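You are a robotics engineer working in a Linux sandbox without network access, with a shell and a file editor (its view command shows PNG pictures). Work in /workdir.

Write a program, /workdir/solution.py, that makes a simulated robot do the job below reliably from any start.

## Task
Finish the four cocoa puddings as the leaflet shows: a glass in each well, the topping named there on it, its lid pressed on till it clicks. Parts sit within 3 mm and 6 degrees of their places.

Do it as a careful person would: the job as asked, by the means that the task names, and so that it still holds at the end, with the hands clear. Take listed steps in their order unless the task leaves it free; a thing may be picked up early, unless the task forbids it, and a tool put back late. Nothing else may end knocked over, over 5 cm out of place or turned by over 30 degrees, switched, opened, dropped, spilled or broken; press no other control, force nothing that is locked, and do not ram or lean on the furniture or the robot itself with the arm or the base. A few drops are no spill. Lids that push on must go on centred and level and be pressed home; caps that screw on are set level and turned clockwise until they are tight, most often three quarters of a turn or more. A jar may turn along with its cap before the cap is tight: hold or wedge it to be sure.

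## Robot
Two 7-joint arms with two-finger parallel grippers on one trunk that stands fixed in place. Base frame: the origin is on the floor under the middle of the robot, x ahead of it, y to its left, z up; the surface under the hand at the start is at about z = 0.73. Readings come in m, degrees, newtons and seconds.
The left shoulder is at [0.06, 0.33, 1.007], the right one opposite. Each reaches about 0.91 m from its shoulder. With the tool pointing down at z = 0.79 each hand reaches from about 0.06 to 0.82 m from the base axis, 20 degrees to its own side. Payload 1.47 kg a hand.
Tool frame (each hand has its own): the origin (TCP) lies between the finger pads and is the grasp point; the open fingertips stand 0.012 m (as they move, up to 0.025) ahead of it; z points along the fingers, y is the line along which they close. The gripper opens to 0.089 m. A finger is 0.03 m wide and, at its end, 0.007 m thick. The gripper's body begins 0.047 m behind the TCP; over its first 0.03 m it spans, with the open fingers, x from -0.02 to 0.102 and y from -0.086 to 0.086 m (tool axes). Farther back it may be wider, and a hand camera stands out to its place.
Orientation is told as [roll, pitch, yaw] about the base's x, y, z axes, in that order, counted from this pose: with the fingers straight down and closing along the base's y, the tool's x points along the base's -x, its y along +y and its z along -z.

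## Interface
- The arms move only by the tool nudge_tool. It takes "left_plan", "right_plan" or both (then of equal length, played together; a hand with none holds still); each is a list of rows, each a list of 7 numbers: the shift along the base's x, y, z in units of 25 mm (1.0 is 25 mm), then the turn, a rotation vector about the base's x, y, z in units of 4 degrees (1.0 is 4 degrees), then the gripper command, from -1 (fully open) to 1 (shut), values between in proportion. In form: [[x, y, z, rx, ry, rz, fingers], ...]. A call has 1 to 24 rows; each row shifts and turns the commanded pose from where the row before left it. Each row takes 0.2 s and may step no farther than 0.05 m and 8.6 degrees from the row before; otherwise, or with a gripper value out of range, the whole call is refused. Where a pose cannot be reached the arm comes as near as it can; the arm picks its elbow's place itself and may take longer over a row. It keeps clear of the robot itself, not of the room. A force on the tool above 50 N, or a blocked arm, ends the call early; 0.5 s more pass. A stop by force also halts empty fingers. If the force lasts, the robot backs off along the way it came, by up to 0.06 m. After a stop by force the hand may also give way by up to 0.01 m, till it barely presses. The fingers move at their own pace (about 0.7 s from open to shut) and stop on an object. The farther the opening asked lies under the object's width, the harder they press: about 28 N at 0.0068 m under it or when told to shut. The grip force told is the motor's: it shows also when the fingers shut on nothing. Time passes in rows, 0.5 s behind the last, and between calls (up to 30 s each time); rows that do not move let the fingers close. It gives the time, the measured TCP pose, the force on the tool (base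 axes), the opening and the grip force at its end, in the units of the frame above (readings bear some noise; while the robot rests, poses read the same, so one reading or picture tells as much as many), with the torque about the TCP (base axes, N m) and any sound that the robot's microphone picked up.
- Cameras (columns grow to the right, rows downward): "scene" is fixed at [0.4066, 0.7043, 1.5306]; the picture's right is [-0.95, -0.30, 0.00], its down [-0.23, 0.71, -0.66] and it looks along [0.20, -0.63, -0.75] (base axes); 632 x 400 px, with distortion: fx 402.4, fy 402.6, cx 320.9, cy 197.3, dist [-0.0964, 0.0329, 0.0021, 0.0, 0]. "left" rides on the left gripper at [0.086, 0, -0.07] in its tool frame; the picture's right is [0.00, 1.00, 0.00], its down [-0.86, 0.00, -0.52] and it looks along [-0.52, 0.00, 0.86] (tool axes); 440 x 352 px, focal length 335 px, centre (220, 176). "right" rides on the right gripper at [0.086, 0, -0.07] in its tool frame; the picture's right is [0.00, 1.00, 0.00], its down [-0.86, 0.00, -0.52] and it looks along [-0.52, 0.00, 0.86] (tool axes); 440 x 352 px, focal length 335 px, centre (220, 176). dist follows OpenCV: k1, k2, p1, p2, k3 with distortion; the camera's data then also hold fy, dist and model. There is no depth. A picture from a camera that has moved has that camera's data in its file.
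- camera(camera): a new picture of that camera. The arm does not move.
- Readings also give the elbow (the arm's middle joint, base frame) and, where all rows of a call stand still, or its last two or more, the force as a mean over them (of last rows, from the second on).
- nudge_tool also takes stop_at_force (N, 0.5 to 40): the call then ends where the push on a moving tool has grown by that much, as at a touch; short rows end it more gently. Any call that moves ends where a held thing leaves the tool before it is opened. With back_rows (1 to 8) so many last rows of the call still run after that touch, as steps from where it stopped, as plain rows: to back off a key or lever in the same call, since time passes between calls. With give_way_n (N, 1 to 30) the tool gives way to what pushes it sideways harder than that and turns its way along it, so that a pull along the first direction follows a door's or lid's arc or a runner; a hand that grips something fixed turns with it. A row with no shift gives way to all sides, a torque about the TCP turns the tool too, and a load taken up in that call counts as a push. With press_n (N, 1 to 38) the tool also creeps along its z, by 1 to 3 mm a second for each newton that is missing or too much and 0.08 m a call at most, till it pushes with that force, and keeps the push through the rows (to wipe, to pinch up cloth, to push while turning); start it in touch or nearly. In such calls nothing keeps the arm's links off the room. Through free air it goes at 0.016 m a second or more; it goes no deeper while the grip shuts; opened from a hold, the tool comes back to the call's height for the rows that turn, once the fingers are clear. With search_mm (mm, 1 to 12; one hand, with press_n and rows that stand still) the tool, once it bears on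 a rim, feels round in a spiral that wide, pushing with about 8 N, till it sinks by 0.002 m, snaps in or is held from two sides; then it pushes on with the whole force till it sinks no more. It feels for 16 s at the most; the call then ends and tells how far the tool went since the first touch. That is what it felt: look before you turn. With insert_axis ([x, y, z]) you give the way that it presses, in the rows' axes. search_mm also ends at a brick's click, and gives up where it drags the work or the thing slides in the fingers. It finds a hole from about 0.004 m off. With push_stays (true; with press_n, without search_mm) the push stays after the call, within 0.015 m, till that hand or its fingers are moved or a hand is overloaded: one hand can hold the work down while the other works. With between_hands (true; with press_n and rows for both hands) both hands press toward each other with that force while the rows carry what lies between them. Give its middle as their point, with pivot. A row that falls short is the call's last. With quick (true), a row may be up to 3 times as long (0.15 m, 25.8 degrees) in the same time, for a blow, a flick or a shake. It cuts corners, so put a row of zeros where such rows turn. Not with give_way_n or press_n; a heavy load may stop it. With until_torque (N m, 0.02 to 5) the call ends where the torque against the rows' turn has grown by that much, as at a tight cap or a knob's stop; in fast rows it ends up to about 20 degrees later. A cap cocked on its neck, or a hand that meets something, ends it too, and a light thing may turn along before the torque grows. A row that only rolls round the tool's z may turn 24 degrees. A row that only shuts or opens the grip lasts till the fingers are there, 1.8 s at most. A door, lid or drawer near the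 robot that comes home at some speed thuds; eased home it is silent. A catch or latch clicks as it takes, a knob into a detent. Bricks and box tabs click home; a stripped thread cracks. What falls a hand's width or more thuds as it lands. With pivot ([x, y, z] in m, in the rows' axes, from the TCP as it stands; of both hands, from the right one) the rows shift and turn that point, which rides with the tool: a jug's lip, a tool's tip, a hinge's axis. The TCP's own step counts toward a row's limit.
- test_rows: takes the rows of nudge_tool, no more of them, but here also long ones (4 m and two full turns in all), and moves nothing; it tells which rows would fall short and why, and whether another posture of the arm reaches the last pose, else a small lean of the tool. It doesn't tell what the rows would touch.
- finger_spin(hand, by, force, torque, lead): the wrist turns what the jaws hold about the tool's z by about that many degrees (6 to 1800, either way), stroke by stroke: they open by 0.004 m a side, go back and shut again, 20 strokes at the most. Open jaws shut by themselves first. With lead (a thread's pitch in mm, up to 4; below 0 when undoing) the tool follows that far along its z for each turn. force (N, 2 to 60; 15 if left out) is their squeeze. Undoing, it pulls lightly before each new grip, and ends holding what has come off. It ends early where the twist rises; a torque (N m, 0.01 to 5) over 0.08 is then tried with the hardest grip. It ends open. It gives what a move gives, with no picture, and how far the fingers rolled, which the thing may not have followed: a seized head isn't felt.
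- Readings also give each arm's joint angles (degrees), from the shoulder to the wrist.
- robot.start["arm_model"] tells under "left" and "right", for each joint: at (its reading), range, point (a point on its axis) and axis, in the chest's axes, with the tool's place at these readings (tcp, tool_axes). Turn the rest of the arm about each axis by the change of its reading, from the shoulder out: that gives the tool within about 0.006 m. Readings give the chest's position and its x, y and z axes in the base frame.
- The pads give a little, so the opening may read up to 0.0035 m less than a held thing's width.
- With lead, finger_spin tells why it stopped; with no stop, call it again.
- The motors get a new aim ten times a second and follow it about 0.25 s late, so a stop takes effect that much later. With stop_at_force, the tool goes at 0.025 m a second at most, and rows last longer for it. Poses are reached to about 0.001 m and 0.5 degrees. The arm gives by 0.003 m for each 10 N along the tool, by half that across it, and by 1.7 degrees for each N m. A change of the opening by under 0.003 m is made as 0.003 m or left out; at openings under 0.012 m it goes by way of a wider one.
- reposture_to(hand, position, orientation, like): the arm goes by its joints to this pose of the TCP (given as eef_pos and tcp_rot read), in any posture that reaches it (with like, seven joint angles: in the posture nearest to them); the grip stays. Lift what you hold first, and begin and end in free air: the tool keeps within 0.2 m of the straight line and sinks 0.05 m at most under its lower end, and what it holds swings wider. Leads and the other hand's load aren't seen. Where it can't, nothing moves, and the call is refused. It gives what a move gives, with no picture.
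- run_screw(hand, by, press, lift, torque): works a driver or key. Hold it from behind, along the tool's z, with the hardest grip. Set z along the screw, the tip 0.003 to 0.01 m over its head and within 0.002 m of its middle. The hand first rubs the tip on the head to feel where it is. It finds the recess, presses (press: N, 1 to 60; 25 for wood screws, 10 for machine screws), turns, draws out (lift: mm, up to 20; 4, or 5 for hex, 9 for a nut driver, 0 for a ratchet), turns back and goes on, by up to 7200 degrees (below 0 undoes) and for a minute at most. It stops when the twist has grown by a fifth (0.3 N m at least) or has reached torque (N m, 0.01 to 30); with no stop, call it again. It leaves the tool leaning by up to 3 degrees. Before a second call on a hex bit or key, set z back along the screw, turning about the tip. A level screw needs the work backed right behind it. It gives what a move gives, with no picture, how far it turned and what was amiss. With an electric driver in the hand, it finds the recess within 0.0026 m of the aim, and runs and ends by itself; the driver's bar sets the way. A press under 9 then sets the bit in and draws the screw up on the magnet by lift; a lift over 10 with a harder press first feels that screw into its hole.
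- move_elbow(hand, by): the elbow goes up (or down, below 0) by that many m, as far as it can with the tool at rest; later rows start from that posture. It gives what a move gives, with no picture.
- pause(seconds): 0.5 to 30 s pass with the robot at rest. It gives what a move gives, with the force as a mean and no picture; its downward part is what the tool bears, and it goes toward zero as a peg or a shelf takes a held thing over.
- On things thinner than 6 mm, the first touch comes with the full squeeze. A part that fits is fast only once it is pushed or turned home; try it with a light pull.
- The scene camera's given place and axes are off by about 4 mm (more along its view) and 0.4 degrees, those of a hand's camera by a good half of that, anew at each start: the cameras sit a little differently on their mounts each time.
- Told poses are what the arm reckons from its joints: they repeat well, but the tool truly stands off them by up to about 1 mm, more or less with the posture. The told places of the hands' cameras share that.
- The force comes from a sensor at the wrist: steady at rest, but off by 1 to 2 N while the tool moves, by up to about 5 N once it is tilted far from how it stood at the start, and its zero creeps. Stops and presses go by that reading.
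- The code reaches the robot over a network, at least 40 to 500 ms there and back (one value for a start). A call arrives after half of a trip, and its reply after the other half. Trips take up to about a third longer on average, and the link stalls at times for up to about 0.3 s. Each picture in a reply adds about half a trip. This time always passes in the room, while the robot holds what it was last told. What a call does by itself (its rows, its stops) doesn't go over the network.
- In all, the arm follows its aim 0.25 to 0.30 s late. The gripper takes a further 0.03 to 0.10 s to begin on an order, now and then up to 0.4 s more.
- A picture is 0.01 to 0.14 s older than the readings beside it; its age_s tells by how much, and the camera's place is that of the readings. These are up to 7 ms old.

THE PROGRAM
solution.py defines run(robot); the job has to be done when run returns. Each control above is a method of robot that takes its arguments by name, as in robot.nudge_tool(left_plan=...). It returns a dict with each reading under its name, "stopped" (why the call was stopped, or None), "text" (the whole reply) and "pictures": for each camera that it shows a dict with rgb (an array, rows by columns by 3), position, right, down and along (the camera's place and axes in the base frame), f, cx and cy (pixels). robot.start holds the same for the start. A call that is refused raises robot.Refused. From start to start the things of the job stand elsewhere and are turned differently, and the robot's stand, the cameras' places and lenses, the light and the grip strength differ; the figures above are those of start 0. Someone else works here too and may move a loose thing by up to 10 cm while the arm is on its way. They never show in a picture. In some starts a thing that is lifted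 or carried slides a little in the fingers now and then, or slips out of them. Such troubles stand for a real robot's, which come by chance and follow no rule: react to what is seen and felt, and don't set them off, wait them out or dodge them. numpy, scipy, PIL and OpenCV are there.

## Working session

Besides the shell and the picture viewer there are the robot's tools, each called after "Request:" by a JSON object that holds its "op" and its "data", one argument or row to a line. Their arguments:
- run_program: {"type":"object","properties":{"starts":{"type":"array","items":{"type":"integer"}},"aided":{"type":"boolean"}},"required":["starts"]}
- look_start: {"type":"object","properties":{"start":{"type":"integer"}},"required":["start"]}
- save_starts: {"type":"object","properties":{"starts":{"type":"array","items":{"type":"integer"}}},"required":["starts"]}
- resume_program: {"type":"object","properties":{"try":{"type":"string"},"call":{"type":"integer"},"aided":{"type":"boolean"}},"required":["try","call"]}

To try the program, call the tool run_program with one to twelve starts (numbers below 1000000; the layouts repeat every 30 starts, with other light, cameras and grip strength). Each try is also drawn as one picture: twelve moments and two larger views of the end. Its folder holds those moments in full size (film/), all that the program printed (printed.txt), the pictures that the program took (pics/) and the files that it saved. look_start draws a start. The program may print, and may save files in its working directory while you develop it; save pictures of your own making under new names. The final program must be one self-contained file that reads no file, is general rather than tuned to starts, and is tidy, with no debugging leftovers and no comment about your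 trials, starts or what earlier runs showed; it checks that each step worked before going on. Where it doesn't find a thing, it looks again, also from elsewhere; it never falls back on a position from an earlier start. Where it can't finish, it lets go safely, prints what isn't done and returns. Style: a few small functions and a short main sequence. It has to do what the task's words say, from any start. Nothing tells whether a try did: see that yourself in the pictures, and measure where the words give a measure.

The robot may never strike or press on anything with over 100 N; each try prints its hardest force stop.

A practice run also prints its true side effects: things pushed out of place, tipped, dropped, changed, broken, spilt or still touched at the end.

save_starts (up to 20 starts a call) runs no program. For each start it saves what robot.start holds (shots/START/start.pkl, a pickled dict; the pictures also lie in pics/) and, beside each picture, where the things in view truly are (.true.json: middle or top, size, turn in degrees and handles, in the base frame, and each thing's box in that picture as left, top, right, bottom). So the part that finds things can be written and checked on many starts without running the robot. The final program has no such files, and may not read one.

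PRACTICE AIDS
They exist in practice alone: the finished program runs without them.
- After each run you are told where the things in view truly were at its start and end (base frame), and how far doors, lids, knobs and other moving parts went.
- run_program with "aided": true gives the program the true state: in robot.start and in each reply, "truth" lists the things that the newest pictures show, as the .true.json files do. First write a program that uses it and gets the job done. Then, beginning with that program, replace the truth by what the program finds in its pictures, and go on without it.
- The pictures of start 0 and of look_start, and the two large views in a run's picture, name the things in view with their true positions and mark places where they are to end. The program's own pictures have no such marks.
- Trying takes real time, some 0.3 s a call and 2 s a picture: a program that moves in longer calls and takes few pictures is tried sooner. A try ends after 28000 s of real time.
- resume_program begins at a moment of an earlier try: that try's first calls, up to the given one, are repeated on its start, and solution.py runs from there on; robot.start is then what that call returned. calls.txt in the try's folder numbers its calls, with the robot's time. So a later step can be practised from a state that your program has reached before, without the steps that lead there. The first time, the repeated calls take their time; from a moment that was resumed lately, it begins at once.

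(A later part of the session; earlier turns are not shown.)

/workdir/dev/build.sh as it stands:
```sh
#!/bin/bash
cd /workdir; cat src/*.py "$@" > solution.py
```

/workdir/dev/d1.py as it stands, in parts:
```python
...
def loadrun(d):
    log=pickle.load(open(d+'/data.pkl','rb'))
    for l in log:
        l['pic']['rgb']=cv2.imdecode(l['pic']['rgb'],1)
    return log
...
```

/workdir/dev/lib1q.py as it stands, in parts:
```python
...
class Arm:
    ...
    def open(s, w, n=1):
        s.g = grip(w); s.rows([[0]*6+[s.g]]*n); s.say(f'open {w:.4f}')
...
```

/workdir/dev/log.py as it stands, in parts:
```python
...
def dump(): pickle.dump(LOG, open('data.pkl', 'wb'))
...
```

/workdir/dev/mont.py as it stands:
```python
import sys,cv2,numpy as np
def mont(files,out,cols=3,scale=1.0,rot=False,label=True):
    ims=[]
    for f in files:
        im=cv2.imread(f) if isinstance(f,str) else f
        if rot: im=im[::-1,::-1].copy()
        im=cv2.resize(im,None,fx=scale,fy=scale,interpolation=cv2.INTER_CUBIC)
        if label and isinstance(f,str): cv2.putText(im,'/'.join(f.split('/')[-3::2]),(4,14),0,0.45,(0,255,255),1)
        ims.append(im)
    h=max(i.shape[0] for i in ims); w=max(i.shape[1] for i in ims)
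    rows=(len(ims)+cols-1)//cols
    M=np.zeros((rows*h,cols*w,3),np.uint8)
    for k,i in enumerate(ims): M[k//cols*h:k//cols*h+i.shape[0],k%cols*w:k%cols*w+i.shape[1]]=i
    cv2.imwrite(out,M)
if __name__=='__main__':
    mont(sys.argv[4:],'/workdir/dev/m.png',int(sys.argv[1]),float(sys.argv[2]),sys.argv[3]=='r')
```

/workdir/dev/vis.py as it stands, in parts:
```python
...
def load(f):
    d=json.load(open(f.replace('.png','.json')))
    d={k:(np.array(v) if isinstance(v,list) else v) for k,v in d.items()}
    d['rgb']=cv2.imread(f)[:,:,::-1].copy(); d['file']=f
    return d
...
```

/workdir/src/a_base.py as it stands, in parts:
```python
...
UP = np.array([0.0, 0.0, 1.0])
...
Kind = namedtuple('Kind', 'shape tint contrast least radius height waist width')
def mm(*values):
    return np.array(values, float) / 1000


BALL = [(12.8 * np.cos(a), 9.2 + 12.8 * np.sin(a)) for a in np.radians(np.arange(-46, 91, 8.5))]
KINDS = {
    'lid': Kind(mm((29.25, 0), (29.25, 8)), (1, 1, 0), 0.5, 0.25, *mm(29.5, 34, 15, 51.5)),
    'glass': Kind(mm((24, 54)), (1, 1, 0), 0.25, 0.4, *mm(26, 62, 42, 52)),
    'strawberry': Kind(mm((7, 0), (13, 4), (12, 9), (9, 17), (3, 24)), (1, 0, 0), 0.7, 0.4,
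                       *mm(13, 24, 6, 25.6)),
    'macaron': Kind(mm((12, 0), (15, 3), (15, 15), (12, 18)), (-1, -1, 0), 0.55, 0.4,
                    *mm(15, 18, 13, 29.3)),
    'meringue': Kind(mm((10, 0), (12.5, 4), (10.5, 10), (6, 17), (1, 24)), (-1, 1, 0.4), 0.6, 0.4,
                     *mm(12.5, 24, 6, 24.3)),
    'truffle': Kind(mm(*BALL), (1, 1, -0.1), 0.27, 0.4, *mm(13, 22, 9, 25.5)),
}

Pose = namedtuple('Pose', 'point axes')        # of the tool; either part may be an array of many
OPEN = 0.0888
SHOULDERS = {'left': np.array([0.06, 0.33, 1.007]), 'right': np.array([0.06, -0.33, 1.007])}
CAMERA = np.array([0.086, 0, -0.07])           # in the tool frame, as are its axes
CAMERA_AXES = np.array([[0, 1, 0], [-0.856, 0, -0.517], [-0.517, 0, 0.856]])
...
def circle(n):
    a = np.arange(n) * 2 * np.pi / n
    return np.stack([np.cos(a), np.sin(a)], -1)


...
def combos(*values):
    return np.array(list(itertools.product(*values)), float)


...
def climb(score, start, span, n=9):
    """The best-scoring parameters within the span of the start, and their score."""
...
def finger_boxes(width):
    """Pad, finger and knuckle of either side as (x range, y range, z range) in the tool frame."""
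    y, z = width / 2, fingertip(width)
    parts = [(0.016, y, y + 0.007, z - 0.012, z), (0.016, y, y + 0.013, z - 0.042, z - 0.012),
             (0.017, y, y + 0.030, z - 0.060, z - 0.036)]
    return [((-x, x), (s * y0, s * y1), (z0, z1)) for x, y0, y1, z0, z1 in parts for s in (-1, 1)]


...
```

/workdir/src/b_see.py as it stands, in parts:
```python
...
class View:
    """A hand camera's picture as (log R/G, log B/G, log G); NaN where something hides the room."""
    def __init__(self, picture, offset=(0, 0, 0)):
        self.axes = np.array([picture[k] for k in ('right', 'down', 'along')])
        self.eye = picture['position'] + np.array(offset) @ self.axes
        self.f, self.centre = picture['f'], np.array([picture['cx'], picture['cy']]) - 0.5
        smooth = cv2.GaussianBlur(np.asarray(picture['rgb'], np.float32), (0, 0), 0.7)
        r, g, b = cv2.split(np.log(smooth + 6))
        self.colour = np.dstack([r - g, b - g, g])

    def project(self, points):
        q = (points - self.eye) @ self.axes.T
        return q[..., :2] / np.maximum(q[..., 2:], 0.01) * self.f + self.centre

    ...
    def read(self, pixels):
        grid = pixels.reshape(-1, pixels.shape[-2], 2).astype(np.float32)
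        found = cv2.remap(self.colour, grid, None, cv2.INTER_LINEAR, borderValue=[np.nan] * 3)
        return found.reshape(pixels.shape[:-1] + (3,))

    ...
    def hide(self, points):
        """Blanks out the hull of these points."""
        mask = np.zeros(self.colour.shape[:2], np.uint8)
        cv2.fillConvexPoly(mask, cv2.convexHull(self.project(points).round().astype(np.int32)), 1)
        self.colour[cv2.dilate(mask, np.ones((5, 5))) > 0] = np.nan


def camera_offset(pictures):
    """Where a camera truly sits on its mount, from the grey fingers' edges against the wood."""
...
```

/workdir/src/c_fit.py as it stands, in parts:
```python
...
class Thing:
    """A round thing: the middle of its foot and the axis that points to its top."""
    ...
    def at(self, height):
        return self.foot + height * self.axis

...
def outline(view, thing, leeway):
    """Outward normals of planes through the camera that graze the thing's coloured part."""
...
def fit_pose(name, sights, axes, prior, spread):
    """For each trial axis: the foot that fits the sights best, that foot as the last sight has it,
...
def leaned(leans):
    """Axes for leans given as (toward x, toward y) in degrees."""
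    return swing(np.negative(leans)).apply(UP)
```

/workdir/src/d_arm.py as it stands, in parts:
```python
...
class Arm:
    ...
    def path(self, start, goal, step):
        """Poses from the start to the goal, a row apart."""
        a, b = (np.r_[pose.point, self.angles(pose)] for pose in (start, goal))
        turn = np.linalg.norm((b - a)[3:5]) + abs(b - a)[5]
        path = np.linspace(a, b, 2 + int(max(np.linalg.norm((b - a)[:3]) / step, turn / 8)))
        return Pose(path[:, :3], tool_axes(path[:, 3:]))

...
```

Request:
{"op": "run_program", "data": {
  "starts": [63,66,70,73,75,77,80,86],
  "aided": true
}}

```text
start 63: the program ran to its end; ended at 263 s after 144 calls; force stops 0; side effects: none; picture: runs/012_start63/film.png
truly, at the start (base frame, m): marble serving block middle [0.617, 0.159, 0.743], turned -90.0 degrees; glass of cocoa pudding middle [0.55, 0.42, 0.771], turned -89.0 degrees; strawberry middle [0.43, -0.044, 0.741], turned 151.0 degrees; glass of cocoa pudding middle [0.551, 0.332, 0.771], turned -89.0 degrees; meringue middle [0.527, -0.005, 0.752], turned -94.0 degrees; glass of cocoa pudding middle [0.66, 0.421, 0.771], turned -89.0 degrees; pistachio macaron middle [0.751, -0.079, 0.749], turned -121.0 degrees; glass of cocoa pudding middle [0.629, 0.339, 0.771], turned -176.0 degrees; chocolate truffle middle [0.662, 0.013, 0.751], turned 62.0 degrees; dome lid middle [0.633, -0.048, 0.757], turned -9.0 degrees; dome lid middle [0.54, -0.158, 0.757], turned 111.0 degrees; dome lid middle [0.619, -0.266, 0.747], turned 34.0 degrees; dome lid middle [0.768, -0.233, 0.752], turned -123.0 degrees; topping board middle [0.611, -0.101, 0.735], turned -94.0 degrees; glass board middle [0.61, 0.377, 0.735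], turned -89.0 degrees; pudding leaflet middle [0.888, 0.209, 0.863], turned -91.0 degrees
truly, at the end (base frame, m): marble serving block middle [0.617, 0.159, 0.743], turned -90.0 degrees; glass of cocoa pudding middle [0.55, 0.42, 0.771], turned -89.0 degrees; strawberry middle [0.43, -0.044, 0.741], turned 151.0 degrees; glass of cocoa pudding middle [0.551, 0.332, 0.771], turned -89.0 degrees; meringue middle [0.527, -0.005, 0.752], turned -94.0 degrees; glass of cocoa pudding middle [0.66, 0.421, 0.771], turned -89.0 degrees; pistachio macaron middle [0.751, -0.079, 0.749], turned -121.0 degrees; glass of cocoa pudding middle [0.629, 0.339, 0.771], turned -176.0 degrees; chocolate truffle middle [0.662, 0.013, 0.751], turned 62.0 degrees; dome lid middle [0.633, -0.048, 0.757], turned -9.0 degrees; dome lid middle [0.54, -0.158, 0.757], turned 111.0 degrees; dome lid middle [0.768, -0.233, 0.752], turned -123.0 degrees; topping board middle [0.611, -0.101, 0.735], turned -94.0 degrees; pudding leaflet middle [0.888, 0.209, 0.863], turned -91.0 degrees; glass board middle [0.61, 0.377, 0.735], turned -89.0 degrees
12 strawberry

start 66: the program ran to its end; ended at 271 s after 144 calls; force stops 0; side effects: none; picture: runs/012_start66/film.png
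truly, at the start (base frame, m): marble serving block middle [0.615, 0.165, 0.743], turned -90.0 degrees; glass of cocoa pudding middle [0.547, 0.429, 0.771], turned -94.0 degrees; strawberry middle [0.723, -0.247, 0.741], turned 58.0 degrees; glass of cocoa pudding middle [0.541, 0.341, 0.771], turned -94.0 degrees; meringue middle [0.604, 0.052, 0.746], turned -143.0 degrees; glass of cocoa pudding middle [0.657, 0.421, 0.771], turned -94.0 degrees; pistachio macaron middle [0.562, -0.245, 0.739], turned 18.0 degrees; glass of cocoa pudding middle [0.65, 0.333, 0.771], turned -94.0 degrees; chocolate truffle middle [0.516, -0.241, 0.741], turned -7.0 degrees; dome lid middle [0.615, -0.047, 0.757], turned -90.0 degrees; dome lid middle [0.674, -0.134, 0.757], turned 153.0 degrees; dome lid middle [0.506, -0.122, 0.757], turned 180.0 degrees; dome lid middle [0.792, -0.164, 0.752], turned 12.0 degrees; topping board middle [0.615, -0.09, 0.735], turned -90.0 degrees; glass board middle [0.604, 0.381, 0.735], turned -94.0 degrees
truly, at the end (base frame, m): marble serving block middle [0.615, 0.165, 0.743], turned -90.0 degrees; glass of cocoa pudding middle [0.547, 0.429, 0.771], turned -94.0 degrees; strawberry middle [0.723, -0.247, 0.741], turned 58.0 degrees; glass of cocoa pudding middle [0.541, 0.341, 0.771], turned -94.0 degrees; meringue middle [0.604, 0.052, 0.746], turned -143.0 degrees; glass of cocoa pudding middle [0.657, 0.421, 0.771], turned -94.0 degrees; pistachio macaron middle [0.562, -0.245, 0.739], turned 18.0 degrees; glass of cocoa pudding middle [0.65, 0.333, 0.771], turned -94.0 degrees; chocolate truffle middle [0.516, -0.241, 0.741], turned -7.0 degrees; dome lid middle [0.615, -0.047, 0.757], turned -90.0 degrees; dome lid middle [0.674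, -0.134, 0.757], turned 153.0 degrees; dome lid middle [0.506, -0.122, 0.757], turned 180.0 degrees; dome lid middle [0.846, -0.243, 0.747], turned 19.0 degrees; topping board middle [0.615, -0.09, 0.735], turned -90.0 degrees; glass board middle [0.604, 0.381, 0.735], turned -94.0 degrees
12 strawberry

start 70: the program ran to its end; ended at 240 s after 137 calls; force stops 0; side effects: none; picture: runs/012_start70/film.png
truly, at the start (base frame, m): marble serving block middle [0.615, 0.065, 0.743], turned -90.0 degrees; glass of cocoa pudding middle [0.565, 0.311, 0.771], turned -90.0 degrees; strawberry middle [0.511, -0.352, 0.742], turned -129.0 degrees; glass of cocoa pudding middle [0.566, 0.223, 0.771], turned -90.0 degrees; meringue middle [0.794, -0.287, 0.742], turned 111.0 degrees; glass of cocoa pudding middle [0.675, 0.312, 0.771], turned -90.0 degrees; pistachio macaron middle [0.662, -0.049, 0.743], turned -111.0 degrees; glass of cocoa pudding middle [0.676, 0.224, 0.771], turned -90.0 degrees; chocolate truffle middle [0.475, -0.16, 0.751], turned 111.0 degrees; dome lid middle [0.602, -0.242, 0.757], turned 80.0 degrees; dome lid middle [0.696, -0.237, 0.757], turned -176.0 degrees; dome lid middle [0.716, -0.337, 0.753], turned -74.0 degrees; dome lid middle [0.603, -0.347, 0.752], turned 164.0 degrees; glass board middle [0.625, 0.267, 0.735], turned -90.0 degrees; topping board middle [0.615, -0.19, 0.735], turned -90.0 degrees
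truly, at the end (base frame, m): marble serving block middle [0.615, 0.065, 0.743], turned -90.0 degrees; glass of cocoa pudding middle [0.565, 0.311, 0.771], turned -90.0 degrees; strawberry middle [0.511, -0.352, 0.742], turned -129.0 degrees; glass of cocoa pudding middle [0.566, 0.223, 0.771], turned -90.0 degrees; meringue middle [0.794, -0.287, 0.742], turned 111.0 degrees; glass of cocoa pudding middle [0.675, 0.312, 0.771], turned -90.0 degrees; pistachio macaron middle [0.662, -0.049, 0.743], turned -111.0 degrees; glass of cocoa pudding middle [0.676, 0.224, 0.771], turned -90.0 degrees; chocolate truffle middle [0.475, -0.16, 0.751], turned 111.0 degrees; dome lid middle [0.602, -0.242, 0.757], turned 80.0 degrees; dome lid middle [0.696, -0.237, 0.757], turned -176.0 degrees; dome lid middle [0.716, -0.337, 0.753], turned -74.0 degrees; dome lid middle [0.603, -0.347, 0.752], turned 164.0 degrees; topping board middle [0.615, -0.19, 0.735], turned -90.0 degrees; glass board middle [0.625, 0.267, 0.735], turned -90.0 degrees
12 strawberry
truffle [ 0.474 -0.16   0.74 ] it found no way there; nothing moved [-20.6 -33.9 -10.  152.3  16.7  35.4 -41.7] [-106.9   12.8  131.5  130.4  -11.2   58.7  -90.9]

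start 73: the program ran to its end; ended at 274 s after 142 calls; force stops 0; side effects: none; picture: runs/012_start73/film.png
truly, at the start (base frame, m): marble serving block middle [0.665, 0.015, 0.743], turned -90.0 degrees; glass of cocoa pudding middle [0.621, 0.264, 0.771], turned -90.0 degrees; strawberry middle [0.641, -0.386, 0.742], turned -159.0 degrees; glass of cocoa pudding middle [0.647, 0.184, 0.771], turned -15.0 degrees; meringue middle [0.793, -0.074, 0.738], turned -151.0 degrees; glass of cocoa pudding middle [0.702, 0.262, 0.771], turned -14.0 degrees; pistachio macaron middle [0.506, -0.221, 0.744], turned -147.0 degrees; glass of cocoa pudding middle [0.731, 0.177, 0.771], turned -90.0 degrees; chocolate truffle middle [0.561, -0.32, 0.751], turned -29.0 degrees; dome lid middle [0.665, -0.197, 0.757], turned -90.0 degrees; dome lid middle [0.665, -0.302, 0.757], turned -90.0 degrees; dome lid middle [0.765, -0.197, 0.757], turned -90.0 degrees; dome lid middle [0.764, -0.33, 0.757], turned -73.0 degrees; glass board middle [0.681, 0.221, 0.735], turned -90.0 degrees; topping board middle [0.665, -0.24, 0.735], turned -90.0 degrees
truly, at the end (base frame, m): marble serving block middle [0.665, 0.015, 0.743], turned -90.0 degrees; glass of cocoa pudding middle [0.621, 0.264, 0.771], turned -90.0 degrees; strawberry middle [0.641, -0.386, 0.742], turned -159.0 degrees; glass of cocoa pudding middle [0.647, 0.184, 0.771], turned -15.0 degrees; meringue middle [0.793, -0.074, 0.738], turned -151.0 degrees; glass of cocoa pudding middle [0.702, 0.262, 0.771], turned -14.0 degrees; glass of cocoa pudding middle [0.731, 0.177, 0.771], turned -90.0 degrees; chocolate truffle middle [0.561, -0.32, 0.751], turned -29.0 degrees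; dome lid middle [0.665, -0.197, 0.757], turned -90.0 degrees; dome lid middle [0.665, -0.302, 0.757], turned -90.0 degrees; dome lid middle [0.765, -0.197, 0.757], turned -90.0 degrees; dome lid middle [0.764, -0.33, 0.757], turned -73.0 degrees; topping board middle [0.665, -0.24, 0.735], turned -90.0 degrees
12 strawberry

start 75: the program ran to its end; ended at 300 s after 148 calls; force stops 0; side effects: none; picture: runs/012_start75/film.png
truly, at the start (base frame, m): marble serving block middle [0.698, 0.17, 0.743], turned -88.0 degrees; glass of cocoa pudding middle [0.616, 0.406, 0.771], turned -32.0 degrees; strawberry middle [0.782, -0.124, 0.752], turned 65.0 degrees; glass of cocoa pudding middle [0.608, 0.328, 0.771], turned -91.0 degrees; meringue middle [0.554, -0.011, 0.752], turned -90.0 degrees; glass of cocoa pudding middle [0.719, 0.413, 0.771], turned -91.0 degrees; pistachio macaron middle [0.53, -0.06, 0.749], turned -64.0 degrees; glass of cocoa pudding middle [0.693, 0.326, 0.771], turned -78.0 degrees; chocolate truffle middle [0.636, 0.063, 0.742], turned -144.0 degrees; dome lid middle [0.645, -0.057, 0.757], turned -90.0 degrees; dome lid middle [0.654, -0.133, 0.757], turned 7.0 degrees; dome lid middle [0.731, -0.01, 0.757], turned 68.0 degrees; dome lid middle [0.7, -0.259, 0.752], turned -84.0 degrees; glass board middle [0.668, 0.37, 0.735], turned -91.0 degrees; topping board middle [0.645, -0.1, 0.735], turned -90.0 degrees
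truly, at the end (base frame, m): marble serving block middle [0.698, 0.17, 0.743], turned -88.0 degrees; glass of cocoa pudding middle [0.616, 0.406, 0.771], turned -32.0 degrees; strawberry middle [0.782, -0.124, 0.752], turned 65.0 degrees; glass of cocoa pudding middle [0.608, 0.328, 0.771], turned -91.0 degrees; meringue middle [0.554, -0.011, 0.752], turned -90.0 degrees; glass of cocoa pudding middle [0.719, 0.413, 0.771], turned -91.0 degrees; pistachio macaron middle [0.53, -0.06, 0.749], turned -64.0 degrees; glass of cocoa pudding middle [0.693, 0.326, 0.771], turned -78.0 degrees; chocolate truffle middle [0.636, 0.063, 0.742], turned -144.0 degrees; dome lid middle [0.645, -0.057, 0.757], turned -90.0 degrees; dome lid middle [0.654, -0.133, 0.757], turned 7.0 degrees; dome lid middle [0.731, -0.01, 0.757], turned 68.0 degrees; dome lid middle [0.7, -0.259, 0.752], turned -84.0 degrees; topping board middle [0.645, -0.1, 0.735], turned -90.0 degrees; pudding leaflet middle [0.925, 0.103, 0.863], turned -92.0 degrees; glass board middle [0.668, 0.37, 0.735], turned -91.0 degrees
12 strawberry

start 77: the program ran to its end; ended at 265 s after 144 calls; force stops 0; side effects: none; picture: runs/012_start77/film.png
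truly, at the start (base frame, m): marble serving block middle [0.623, 0.121, 0.743], turned -90.0 degrees; glass of cocoa pudding middle [0.56, 0.362, 0.771], turned -105.0 degrees; strawberry middle [0.597, -0.019, 0.752], turned -63.0 degrees; glass of cocoa pudding middle [0.548, 0.29, 0.771], turned -91.0 degrees; meringue middle [0.764, 0.137, 0.742], turned -97.0 degrees; glass of cocoa pudding middle [0.66, 0.376, 0.771], turned -91.0 degrees; pistachio macaron middle [0.524, -0.279, 0.744], turned -142.0 degrees; glass of cocoa pudding middle [0.658, 0.288, 0.771], turned -91.0 degrees; chocolate truffle middle [0.513, -0.322, 0.741], turned 7.0 degrees; dome lid middle [0.615, -0.097, 0.757], turned -90.0 degrees; dome lid middle [0.596, -0.196, 0.757], turned 103.0 degrees; dome lid middle [0.734, -0.072, 0.757], turned 175.0 degrees; dome lid middle [0.8, -0.184, 0.747], turned -25.0 degrees; glass board middle [0.609, 0.332, 0.735], turned -91.0 degrees; topping board middle [0.615, -0.14, 0.735], turned -90.0 degrees
truly, at the end (base frame, m): marble serving block middle [0.623, 0.121, 0.743], turned -90.0 degrees; glass of cocoa pudding middle [0.56, 0.362, 0.771], turned -105.0 degrees; strawberry middle [0.597, -0.019, 0.752], turned -63.0 degrees; glass of cocoa pudding middle [0.548, 0.29, 0.771], turned -91.0 degrees; meringue middle [0.764, 0.137, 0.742], turned -97.0 degrees; glass of cocoa pudding middle [0.66, 0.376, 0.771], turned -91.0 degrees; pistachio macaron middle [0.524, -0.279, 0.744], turned -142.0 degrees; glass of cocoa pudding middle [0.658, 0.288, 0.771], turned -91.0 degrees; chocolate truffle middle [0.513, -0.322, 0.741], turned 7.0 degrees; dome lid middle [0.615, -0.097, 0.757], turned -90.0 degrees; dome lid middle [0.596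, -0.196, 0.757], turned 103.0 degrees; dome lid middle [0.734, -0.072, 0.757], turned 175.0 degrees; dome lid middle [0.8, -0.184, 0.747], turned -25.0 degrees; topping board middle [0.615, -0.14, 0.735], turned -90.0 degrees; glass board middle [0.609, 0.332, 0.735], turned -91.0 degrees
12 strawberry

start 80: the program ran to its end; ended at 305 s after 142 calls; force stops 0; side effects: none; picture: runs/012_start80/film.png
truly, at the start (base frame, m): marble serving block middle [0.627, 0.015, 0.743], turned -87.0 degrees; glass of cocoa pudding middle [0.56, 0.276, 0.771], turned -89.0 degrees; strawberry middle [0.734, -0.387, 0.742], turned -179.0 degrees; glass of cocoa pudding middle [0.594, 0.199, 0.771], turned -156.0 degrees; meringue middle [0.62, -0.412, 0.738], turned 151.0 degrees; glass of cocoa pudding middle [0.67, 0.279, 0.771], turned -89.0 degrees; pistachio macaron middle [0.521, -0.314, 0.749], turned 160.0 degrees; glass of cocoa pudding middle [0.672, 0.191, 0.771], turned -89.0 degrees; chocolate truffle middle [0.728, -0.225, 0.751], turned -160.0 degrees; dome lid middle [0.61, -0.207, 0.757], turned -86.0 degrees; dome lid middle [0.617, -0.312, 0.757], turned -86.0 degrees; dome lid middle [0.537, -0.409, 0.752], turned 78.0 degrees; dome lid middle [0.763, -0.286, 0.757], turned 2.0 degrees; topping board middle [0.613, -0.249, 0.735], turned -86.0 degrees; glass board middle [0.621, 0.233, 0.735], turned -89.0 degrees
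truly, at the end (base frame, m): marble serving block middle [0.627, 0.015, 0.743], turned -87.0 degrees; glass of cocoa pudding middle [0.56, 0.276, 0.771], turned -89.0 degrees; strawberry middle [0.734, -0.387, 0.742], turned -179.0 degrees; glass of cocoa pudding middle [0.594, 0.199, 0.771], turned -156.0 degrees; meringue middle [0.62, -0.412, 0.738], turned 151.0 degrees; glass of cocoa pudding middle [0.67, 0.279, 0.771], turned -89.0 degrees; pistachio macaron middle [0.521, -0.314, 0.749], turned 160.0 degrees; glass of cocoa pudding middle [0.672, 0.191, 0.771], turned -89.0 degrees; chocolate truffle middle [0.728, -0.225, 0.751], turned -160.0 degrees; dome lid middle [0.61, -0.207, 0.757], turned -86.0 degrees; dome lid middle [0.617, -0.312, 0.757], turned -86.0 degrees; dome lid middle [0.537, -0.409, 0.752], turned 78.0 degrees; dome lid middle [0.763, -0.286, 0.757], turned 2.0 degrees; topping board middle [0.613, -0.249, 0.735], turned -86.0 degrees; pudding leaflet middle [0.887, 0.015, 0.863], turned -90.0 degrees; glass board middle [0.621, 0.233, 0.735], turned -89.0 degrees
12 strawberry

start 86: the program ran to its end; ended at 272 s after 137 calls; force stops 0; side effects: none; picture: runs/012_start86/film.png
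truly, at the start (base frame, m): marble serving block middle [0.615, 0.115, 0.743], turned -90.0 degrees; glass of cocoa pudding middle [0.55, 0.375, 0.771], turned -92.0 degrees; strawberry middle [0.758, 0.021, 0.742], turned -22.0 degrees; glass of cocoa pudding middle [0.56, 0.278, 0.771], turned -163.0 degrees; meringue middle [0.617, 0.002, 0.746], turned -170.0 degrees; glass of cocoa pudding middle [0.66, 0.37, 0.771], turned -92.0 degrees; pistachio macaron middle [0.506, -0.28, 0.744], turned -47.0 degrees; glass of cocoa pudding middle [0.656, 0.283, 0.771], turned -92.0 degrees; chocolate truffle middle [0.491, -0.18, 0.751], turned 15.0 degrees; dome lid middle [0.564, -0.148, 0.757], turned 61.0 degrees; dome lid middle [0.653, -0.203, 0.757], turned 166.0 degrees; dome lid middle [0.746, -0.184, 0.757], turned 171.0 degrees; dome lid middle [0.784, -0.274, 0.752], turned 9.0 degrees; topping board middle [0.615, -0.14, 0.735], turned -90.0 degrees; glass board middle [0.608, 0.328, 0.735], turned -92.0 degrees
truly, at the end (base frame, m): marble serving block middle [0.615, 0.115, 0.743], turned -90.0 degrees; glass of cocoa pudding middle [0.55, 0.375, 0.771], turned -92.0 degrees; strawberry middle [0.758, 0.021, 0.742], turned -22.0 degrees; glass of cocoa pudding middle [0.56, 0.278, 0.771], turned -163.0 degrees; meringue middle [0.617, 0.002, 0.746], turned -170.0 degrees; glass of cocoa pudding middle [0.66, 0.37, 0.771], turned -92.0 degrees; pistachio macaron middle [0.506, -0.28, 0.744], turned -47.0 degrees; glass of cocoa pudding middle [0.656, 0.283, 0.771], turned -92.0 degrees; chocolate truffle middle [0.491, -0.18, 0.751], turned 15.0 degrees; dome lid middle [0.564, -0.148, 0.757], turned 61.0 degrees; dome lid middle [0.653, -0.203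, 0.757], turned 166.0 degrees; dome lid middle [0.746, -0.184, 0.757], turned 171.0 degrees; dome lid middle [0.797, -0.365, 0.747], turned 2.0 degrees; topping board middle [0.615, -0.14, 0.735], turned -90.0 degrees; glass board middle [0.608, 0.328, 0.735], turned -92.0 degrees
12 strawberry
truffle [ 0.49  -0.182  0.74 ] it found no way there; nothing moved [-21.7 -33.8  -8.5 152.3  17.2  35.4 -41.7] [-110.3   10.9  131.4  129.    -9.3   58.8  -92.7]
```

```bash
cd /workdir && cat > dev/u1.py <<'EOF'
import sys,glob,time,warnings,pickle; sys.path.insert(0,'dev'); warnings.simplefilter('ignore')
from mont import mont
exec(''.join(open(f).read() for f in sorted(glob.glob('src/*.py'))))
np.set_printoptions(suppress=True,linewidth=200)
NAME={'glass of cocoa pudding':'glass','dome lid':'lid','pistachio macaron':'macaron','chocolate truffle':'truffle','strawberry':'strawberry','meringue':'meringue'}
def loadrun(d):
    log=pickle.load(open(d+'/data.pkl','rb'))
    for l in log: l['pic']['rgb']=cv2.imdecode(l['pic']['rgb'],1)
    return log
def mkview(l,off):
    v=View(l['pic'],off[l['hand']]); R=v.axes.T@CAMERA_AXES; p=l['pic']['position']-R@CAMERA
    for b in finger_boxes(l['w']): v.hide(p+combos(*b)@R.T)
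    return v
def prep(d):
    log=loadrun(d); sv=[l for l in log if l['tag']=='survey'][:12]
    off={h:camera_offset([l['pic'] for l in sv if l['hand']==h]) for h in('left','right')}
    return log,off
def nearest(l,name,foot):
    c=[t for t in l['truth'] if NAME.get(t['name'])==name]
    return min(c,key=lambda t:np.linalg.norm(np.subtract(t['centre'],foot)[:2])) if c else None
def groups(log,tags=('close',)):
    G={}
    for l in log:
        if l['tag'] in tags: G.setdefault(l['id'],[]).append(l)
    return G.values()
def crop(l,c,r,size=200,gamma=0.7):
    c=np.round(c).astype(int); r=int(r)
    im=cv2.copyMakeBorder((255*(l['pic']['rgb']/255.)**gamma).astype(np.uint8),400,400,400,400,0)[c[1]+400-r:c[1]+400+r,c[0]+400-r:c[0]+400+r]
    k=size/(2*r); return cv2.resize(im,(size,size),interpolation=cv2.INTER_CUBIC)[:,:,::-1].copy(), lambda p: tuple(((p+0.5-c+r)*k).round().astype(int))
EOF
cat > dev/u2.py <<'EOF'
from u1 import *
ims=[]
for s,name in [(75,'truffle'),(73,'truffle'),(63,'strawberry'),(66,'strawberry'),(70,'strawberry'),(73,'meringue'),(70,'meringue'),(66,'meringue'),(73,'macaron'),(63,'macaron')]:
    log,off=prep(f'runs/012_start{s}')
    for L in groups(log,('close','oblique')):
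        if L[0]['name']!=name: continue
        t=nearest(L[0],name,L[0]['foot'])
        for l in L:
            v=mkview(l,off); c=np.array(t['centre'])
            ims.append(crop(l,v.project(c),0.02*335/np.linalg.norm(c-v.eye),150)[0])
mont(ims,'dev/m.png',10,1.0)
EOF
python3 dev/u2.py
```

```text
(no output)
```

View /workdir/dev/m.png

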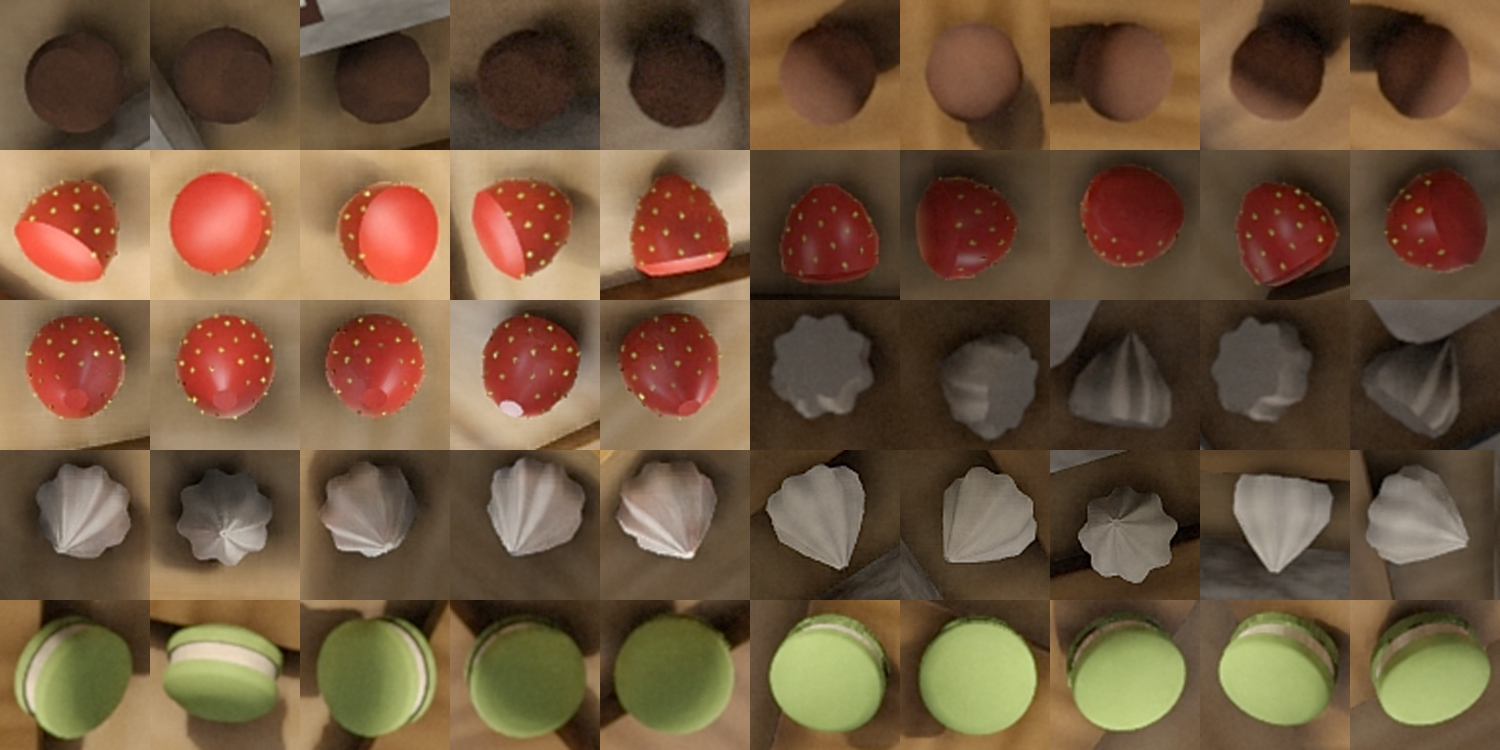

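```bash
cd /workdir && sed -i 's/(7, 0), (13, 4), (12, 9), (9, 17), (3, 24)/(11.5, 0), (13, 4), (12.4, 10), (8.5, 18), (3, 24)/' src/a_base.py && cat > dev/u3.py <<'EOF'
from u1 import *
rng=np.random.default_rng(0)
D=[]
for d in sorted(glob.glob('runs/012_*')):
    log,off=prep(d)
    for L in groups(log,('close','oblique')):
        name=L[0]['name']; t=nearest(L[0],name,L[0]['foot']); t2=nearest(L[-1],name,L[0]['foot'])
        if t is None or t2 is None or np.linalg.norm(np.subtract(t['centre'],L[0]['foot'])[:2])>0.02 or t['centre']!=t2['centre']: print('moved',d,name,L[0]['foot'],t and t['centre'],t2 and t2['centre']); continue
        h=KINDS[name].height; th=Thing(name,np.array(t['centre'])-[0,0,h/2]); views=[mkview(l,off) for l in L]
        for lee in (0.006,0.003,0.002):
            N=[(v.eye,outline(v,th,lee)) for v in views]
            f=lambda ax: fit_pose(name,N,ax,th.foot,mm(20,20,20))[::2]
            span=0 if t['tilt']==0 else {'glass':0,'lid':20,'macaron':80}.get(name,170)
            lean,m=climb(lambda x:-f(leaned(x))[1],(0,0),(span,span),n=21 if span else 1); ax=leaned(lean)
            th=Thing(name,f(ax[None])[0][0],ax)
        D.append(dict(d=d,name=name,t=t,N=N,foot=th.foot,axis=ax,hand=L[0]['hand']))
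        if t['tilt']: print(d[-2:],name,t['tilt'],round(th.lean),((th.at(h/2)-t['centre'])*1000).round(1),round(-m,2))
pickle.dump(D,open('dev/D.pkl','wb'))
for name in KINDS:
    E=np.array([(x['foot']+x['axis']*KINDS[name].height/2-x['t']['centre'])*1000 for x in D if x['name']==name and x['t']['tilt']==0])
    print(name,len(E),E.mean(0).round(1),E.std(0).round(1),abs(E).max(0).round(1))
for d in sorted(set(x['d'] for x in D)):
    for h in('left','right'):
        E=np.array([(x['foot']+x['axis']*KINDS[x['name']].height/2-x['t']['centre'])*1000 for x in D if x['d']==d and x['hand']==h and x['t']['tilt']==0])
        if len(E)>1: print(d,h,len(E),E.mean(0).round(1),E.std(0).round(1))
EOF
python3 dev/u3.py
```

```text
63 lid 12 12 [-0.1  0.8  0.4] 0.12
63 strawberry 139 143 [-0.5 -0.1 -1.8] 0.39
moved runs/012_start66 lid [ 0.784 -0.164  0.73 ] [0.827, -0.216, 0.747] [0.846, -0.243, 0.747]
66 strawberry 112 114 [-0.2  0.4 -0.4] 0.44
66 meringue 38 39 [-0.7 -0.3  0.7] 0.52
70 lid 13 12 [ 0.2 -0.6 -0.2] 0.22
70 lid 11 10 [ 0.1  0.3 -0.2] 0.17
70 macaron 35 37 [-0.4  0.3 -0.5] 0.17
73 macaron 40 42 [ 0.2  0.6 -0.2] 0.23
73 meringue 122 131 [-0.1 -0.7 -0.1] 0.68
75 lid 10 10 [0.5 1.2 1.4] 0.12
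75 truffle 142 54 [ 0.8 -1.2  2.1] 0.26
77 macaron 40 41 [ 0.2 -0.1 -0.7] 0.17
80 lid 11 11 [0.4 1.  1.2] 0.11
80 meringue 122 128 [-0.2  1.5  0.1] 0.64
moved runs/012_start86 lid [ 0.778 -0.276  0.73 ] [0.795, -0.354, 0.747] [0.797, -0.365, 0.747]
86 macaron 37 40 [-0.2 -0.7 -2. ] 0.18
86 meringue 39 40 [ 0.2 -1.2 -0.3] 0.65
lid 25 [0.1 0.2 0.5] [0.3 0.6 0.9] [0.7 1.2 2.2]
glass 8 [-0.1  0.5  0.7] [0.8 1.1 0.4] [1.2 2.3 1.3]
strawberry 6 [-0.   0.8  1.2] [0.5 0.5 0.7] [1.2 1.6 2.7]
macaron 4 [-0.   0.9 -0.6] [0.  0.3 0.8] [0.1 1.2 1.7]
meringue 4 [0.4 0.1 1.2] [0.8 0.7 1.5] [1.9 1.2 3.4]
truffle 7 [-0.2  0.4  0.3] [0.5 0.5 0.4] [1.1 1.  1.1]
runs/012_start63 left 2 [ 0.3 -1.1  0.4] [0.3 0.4 0.4]
runs/012_start63 right 5 [ 0.   0.4 -0.5] [0.4 0.1 0.6]
runs/012_start66 right 5 [-0.1  0.9  0.9] [0.1 0.2 0.5]
runs/012_start70 right 5 [ 0.   0.  -0.2] [0.2 0.2 0.4]
runs/012_start73 right 6 [0.  0.2 1.1] [0.2 0.4 0.3]
runs/012_start75 left 3 [0.  1.  0.8] [0.1 0.3 0.5]
runs/012_start75 right 4 [0.1 0.5 2.1] [0.3 0.4 0.3]
runs/012_start77 left 2 [ 1.5 -0.2  2.2] [0.4 0.1 1.3]
runs/012_start77 right 6 [0.5 0.3 0.3] [0.2 0.2 0.3]
runs/012_start80 right 6 [-0.3  0.9  0.1] [0.4 0.5 0.4]
runs/012_start86 left 2 [-1.   1.3  0.9] [0.1 0.3 0.5]
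runs/012_start86 right 4 [-0.1 -0.9 -0.5] [0.  0.2 0.2]
```

```bash
cd /workdir && cat > dev/u4.py <<'EOF'
from u1 import *
from scipy.optimize import minimize
D=pickle.load(open('dev/D.pkl','rb'))
def setshape(name,S): KINDS[name]=KINDS[name]._replace(shape=np.array(S)/1000)
def cost(name,show=False):
    tot=0; h=KINDS[name].height
    for x in D:
        if x['name']!=name or (name=='truffle' and x['t']['tilt']): continue
        ax=x['axis']
        if x['t']['tilt']:
            a=np.degrees(np.arctan2(ax[1],ax[0]))+np.arange(-8,9,2); ax=leaned(x['t']['tilt']*np.c_[np.cos(np.radians(a)),np.sin(np.radians(a))])
        else: ax=ax[None]
        ft,_,m=fit_pose(name,x['N'],ax,x['foot'],mm(20,20,20)); k=m.argmin()
        dz=((ft[k]+ax[k]*h/2-x['t']['centre'])*1000); tot+=m[k]+0.02*(dz[2]-0.4)**2
        if show: print(x['d'][-2:],x['t']['tilt'],m[k].round(2),dz.round(1),(DBG4[k,3]*0.1).round(2))
    return tot
for name,S in dict(strawberry=[(11.5,0),(13,4),(12.4,10),(8.5,18),(3,24)],meringue=[(10,0),(12.5,4),(10.5,10),(6,17),(0.5,24)],macaron=[(12,0),(15,3),(15,15),(12,18)],truffle=[(8.9,0),(11.5,3.5),(12.8,7.5),(12.8,11),(11.3,15.2),(8.5,18.8),(4,21.5),(0,22)],lid=[(29.25,0),(29.25,8)]).items():
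    S=np.array(S,float); free=np.ones_like(S,bool); free[0,1]=False
    def f(p):
        T=S.copy(); T[free]+=p; setshape(name,T); return cost(name)+0.003*(p**2).sum()
    c0=f(np.zeros(free.sum())); r=minimize(f,np.zeros(free.sum()),method='BFGS',options=dict(eps=0.05,maxiter=25)); f(r.x)
    print(name,round(c0,2),round(r.fun,2),(KINDS[name].shape*1000).round(1).tolist())
    if name!='lid': cost(name,True)
EOF
time python3 dev/u4.py
```

```text
strawberry 3.29 2.5 [[11.5, 0.0], [12.9, 3.5], [12.5, 9.8], [9.3, 17.4], [3.1, 23.1]]Traceback (most recent call last):
  File "/workdir/dev/u4.py", line 23, in <module>
    if name!='lid': cost(name,True)
                    ~~~~^^^^^^^^^^^
  File "/workdir/dev/u4.py", line 15, in cost
    if show: print(x['d'][-2:],x['t']['tilt'],m[k].round(2),dz.round(1),(DBG4[k,3]*0.1).round(2))
                                                                         ^^^^
NameError: name 'DBG4' is not defined

real	0m2.920s
user	0m3.048s
sys	0m0.056s
```

```bash
cd /workdir && sed -i 's/(DBG4\[k,3\]/(sys.modules["u1"].DBG4[k,3]/' dev/u4.py && python3 dev/u4.py
```

```text
strawberry 3.29 2.5 [[11.5, 0.0], [12.9, 3.5], [12.5, 9.8], [9.3, 17.4], [3.1, 23.1]]
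63 139 0.32 [-0.8 -0.4 -1.5] -0.15
66 112 0.3 [-0.2  0.2 -0.4] -0.09
70 0 0.17 [0.1 0.1 0.3] 0.04
73 0 0.44 [0.1 0.9 1.3] 0.18
75 0 0.24 [-0.   0.9  2.6] 0.14
77 0 0.15 [0.7 0.3 0.7] -0.01
80 0 0.4 [0.1 1.6 0.6] 0.08
86 0 0.26 [-1.2  1.   1.4] -0.12
meringue 5.41 3.16 [[10.9, 0.0], [12.8, 3.2], [12.2, 9.0], [6.5, 17.4], [0.8, 23.6]]
63 0 0.23 [ 0.2 -0.6  0.3] 0.11
66 38 0.17 [-0.7 -0.1  1. ] 0.18
70 0 0.29 [-0.   0.1 -1. ] 0.16
73 122 0.28 [-0.4 -0.3  0.3] 0.13
75 0 0.37 [0.4 1.3 1. ] 0.1
77 0 0.95 [ 2.2 -0.1  2.5] -0.69
80 122 0.29 [-0.2  1.  -0.3] 0.12
86 39 0.41 [ 0.2 -1.  -0.1] 0.17
macaron 1.64 1.11 [[11.3, 0.0], [14.8, 2.3], [15.0, 13.9], [11.5, 17.1]]
63 0 0.13 [-0.2  0.3 -0.7] 0.07
66 0 0.09 [-0.1  0.8  1. ] -0.06
70 35 0.17 [-0.6  0.6  0.2] 0.13
73 40 0.2 [-0.3  0.6  0.6] 0.17
75 0 0.11 [-0.1  1.2  1.2] 0.06
77 40 0.09 [ 0.1 -0.5  0. ] -0.05
80 0 0.09 [-0.1  1.1  0.2] 0.04
86 37 0.13 [-0.3 -1.1 -1.2] 0.04
truffle 2.45 1.1 [[9.7, 0.0], [11.8, 2.6], [12.7, 8.6], [12.5, 11.2], [10.5, 16.9], [8.6, 18.4], [4.2, 21.7], [-0.0, 22.0]]
63 0 0.16 [-0.3  0.6  0.1] 0.02
66 0 0.06 [0.1 0.7 1.5] -0.01
70 0 0.07 [0.2 0.3 0.2] 0.13
73 0 0.3 [-0.2  0.3  0.7] 0.02
77 0 0.06 [0.6 0.4 0.9] -0.06
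80 0 0.35 [-1.   1.   0.6] 0.08
86 0 0.05 [-0.1 -0.7  0. ] 0.08
lid 7.69 6.66 [[29.0, 0.0], [29.4, 7.9]]
```

```bash
cd /workdir && python3 - <<'EOF'
a=open('src/a_base.py').read()
i=a.index('BALL = '); j=a.index('Pose = ')
a=a[:i]+'''KINDS = {
    'lid': Kind(mm((29.1, 0), (29.3, 8)), (1, 1, 0), 0.5, 0.25, *mm(29.5, 34, 15, 51.5)),
    'glass': Kind(mm((24.6, 54)), (1, 1, 0), 0.25, 0.4, *mm(26, 62, 36, 52)),
    'strawberry': Kind(mm((11.5, 0), (12.9, 3.5), (12.5, 10), (9.3, 17.5), (3.1, 23.5)),
                       (1, 0, 0), 0.7, 0.4, *mm(13, 24, 7, 25.6)),
    'macaron': Kind(mm((11.3, 0), (14.8, 2.5), (15, 14.3), (11.5, 17.5)),
                    (-1, -1, 0), 0.55, 0.4, *mm(15, 18, 13, 29.3)),
    'meringue': Kind(mm((10.9, 0), (12.8, 3.2), (12.2, 9), (6.5, 17.4), (0.8, 23.8)),
                     (-1, 1, 0.4), 0.6, 0.4, *mm(12.8, 24, 6.5, 24.3)),
    'truffle': Kind(mm((9.7, 0), (11.8, 3), (12.7, 8), (12.5, 11.5), (10.5, 16.5), (7.5, 19.6), (3, 21.7)),
                    (1, 1, -0.1), 0.27, 0.4, *mm(12.8, 22, 9, 25.5)),
}

'''+a[j:]
open('src/a_base.py','w').write(a)
EOF
cat > dev/u5.py <<'EOF'
from u1 import *
import u1
ims=[]
for d in sorted(glob.glob('runs/012_*')):
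    log,off=prep(d)
    for L in groups(log,('close','oblique')):
        name=L[0]['name']
        if name!='truffle': continue
        t=nearest(L[0],name,L[0]['foot']); h=0.022; th=Thing(name,np.array(t['centre'])-[0,0,h/2]); views=[mkview(l,off) for l in L]
        for lee in (0.006,0.003):
            N=[]
            for l,v in zip(L,views):
                N.append((v.eye,outline(v,th,lee)))
                if lee==0.003:
                    pts,clear=u1.DBG3; im,f=crop(l,pts.mean(0),np.abs(pts-pts.mean(0)).max()*1.3,190,0.6)
                    for p,ok in zip(pts,clear): cv2.circle(im,f(p),1,(0,255,0) if ok else (0,0,255),-1)
                    if d[-2:] in('75','80','73','63'): ims.append(im)
            th=Thing(name,fit_pose(name,N,UP[None],th.foot,mm(20,20,20))[0][0])
        G=combos(np.arange(-180,181,6),np.arange(-180,181,6)); G=G[np.linalg.norm(G,axis=1)<=180]; A=leaned(G)
        for n in (3,5):
            ft,_,m=fit_pose(name,N[:n],A,th.foot,mm(20,20,20)); k=m.argmin(); fu,_,mu=fit_pose(name,N[:n],UP[None],th.foot,mm(20,20,20))
            far=np.linalg.norm(G,axis=1)>60; k2=np.where(far,m,9).argmin()
            print(d[-2:],n,t['tilt'],'up',mu.round(2),((fu[0,2]-t['foot_top_z'][0] if not t['tilt'] else fu[0,2]-0.73)*1000).round(1),'best',G[k],m[k].round(2),'far',G[k2],m[k2].round(2))
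mont(ims,'dev/m.png',5,1.0)
EOF
python3 dev/u5.py
```

```text
63 3 0 up [0.22] 0.6 best [0. 0.] 0.22 far [ 126. -108.] 0.28
63 5 0 up [0.24] 0.2 best [0. 0.] 0.24 far [150. -78.] 0.3
66 3 0 up [0.07] 1.8 best [0. 0.] 0.07 far [  96. -138.] 0.13
66 5 0 up [0.11] 1.5 best [0. 0.] 0.11 far [  90. -144.] 0.17
70 3 0 up [0.1] 0.3 best [0. 0.] 0.1 far [ 12. 168.] 0.16
70 5 0 up [0.1] 0.3 best [0. 0.] 0.1 far [ 12. 168.] 0.16
73 3 0 up [0.29] 1.1 best [0. 0.] 0.29 far [-162.   42.] 0.38
73 5 0 up [0.43] 0.7 best [0. 0.] 0.43 far [156.  54.] 0.5
75 3 142 up [0.34] 5.0 best [  0. -48.] 0.19 far [  6. 144.] 0.19
75 5 142 up [0.35] 4.2 best [  6. 144.] 0.26 far [  6. 144.] 0.26
77 3 0 up [0.06] 1.1 best [0. 0.] 0.06 far [ 48. 162.] 0.13
77 5 0 up [0.09] 1.0 best [0. 0.] 0.09 far [ 66. 156.] 0.15
80 3 0 up [0.28] 1.0 best [0. 0.] 0.28 far [-156.  -60.] 0.31
80 5 0 up [0.55] 0.6 best [6. 0.] 0.55 far [ 48. 162.] 0.62
86 3 0 up [0.08] 0.2 best [0. 0.] 0.08 far [ -54. -162.] 0.16
86 5 0 up [0.08] 0.2 best [0. 0.] 0.08 far [ -54. -162.] 0.16
```

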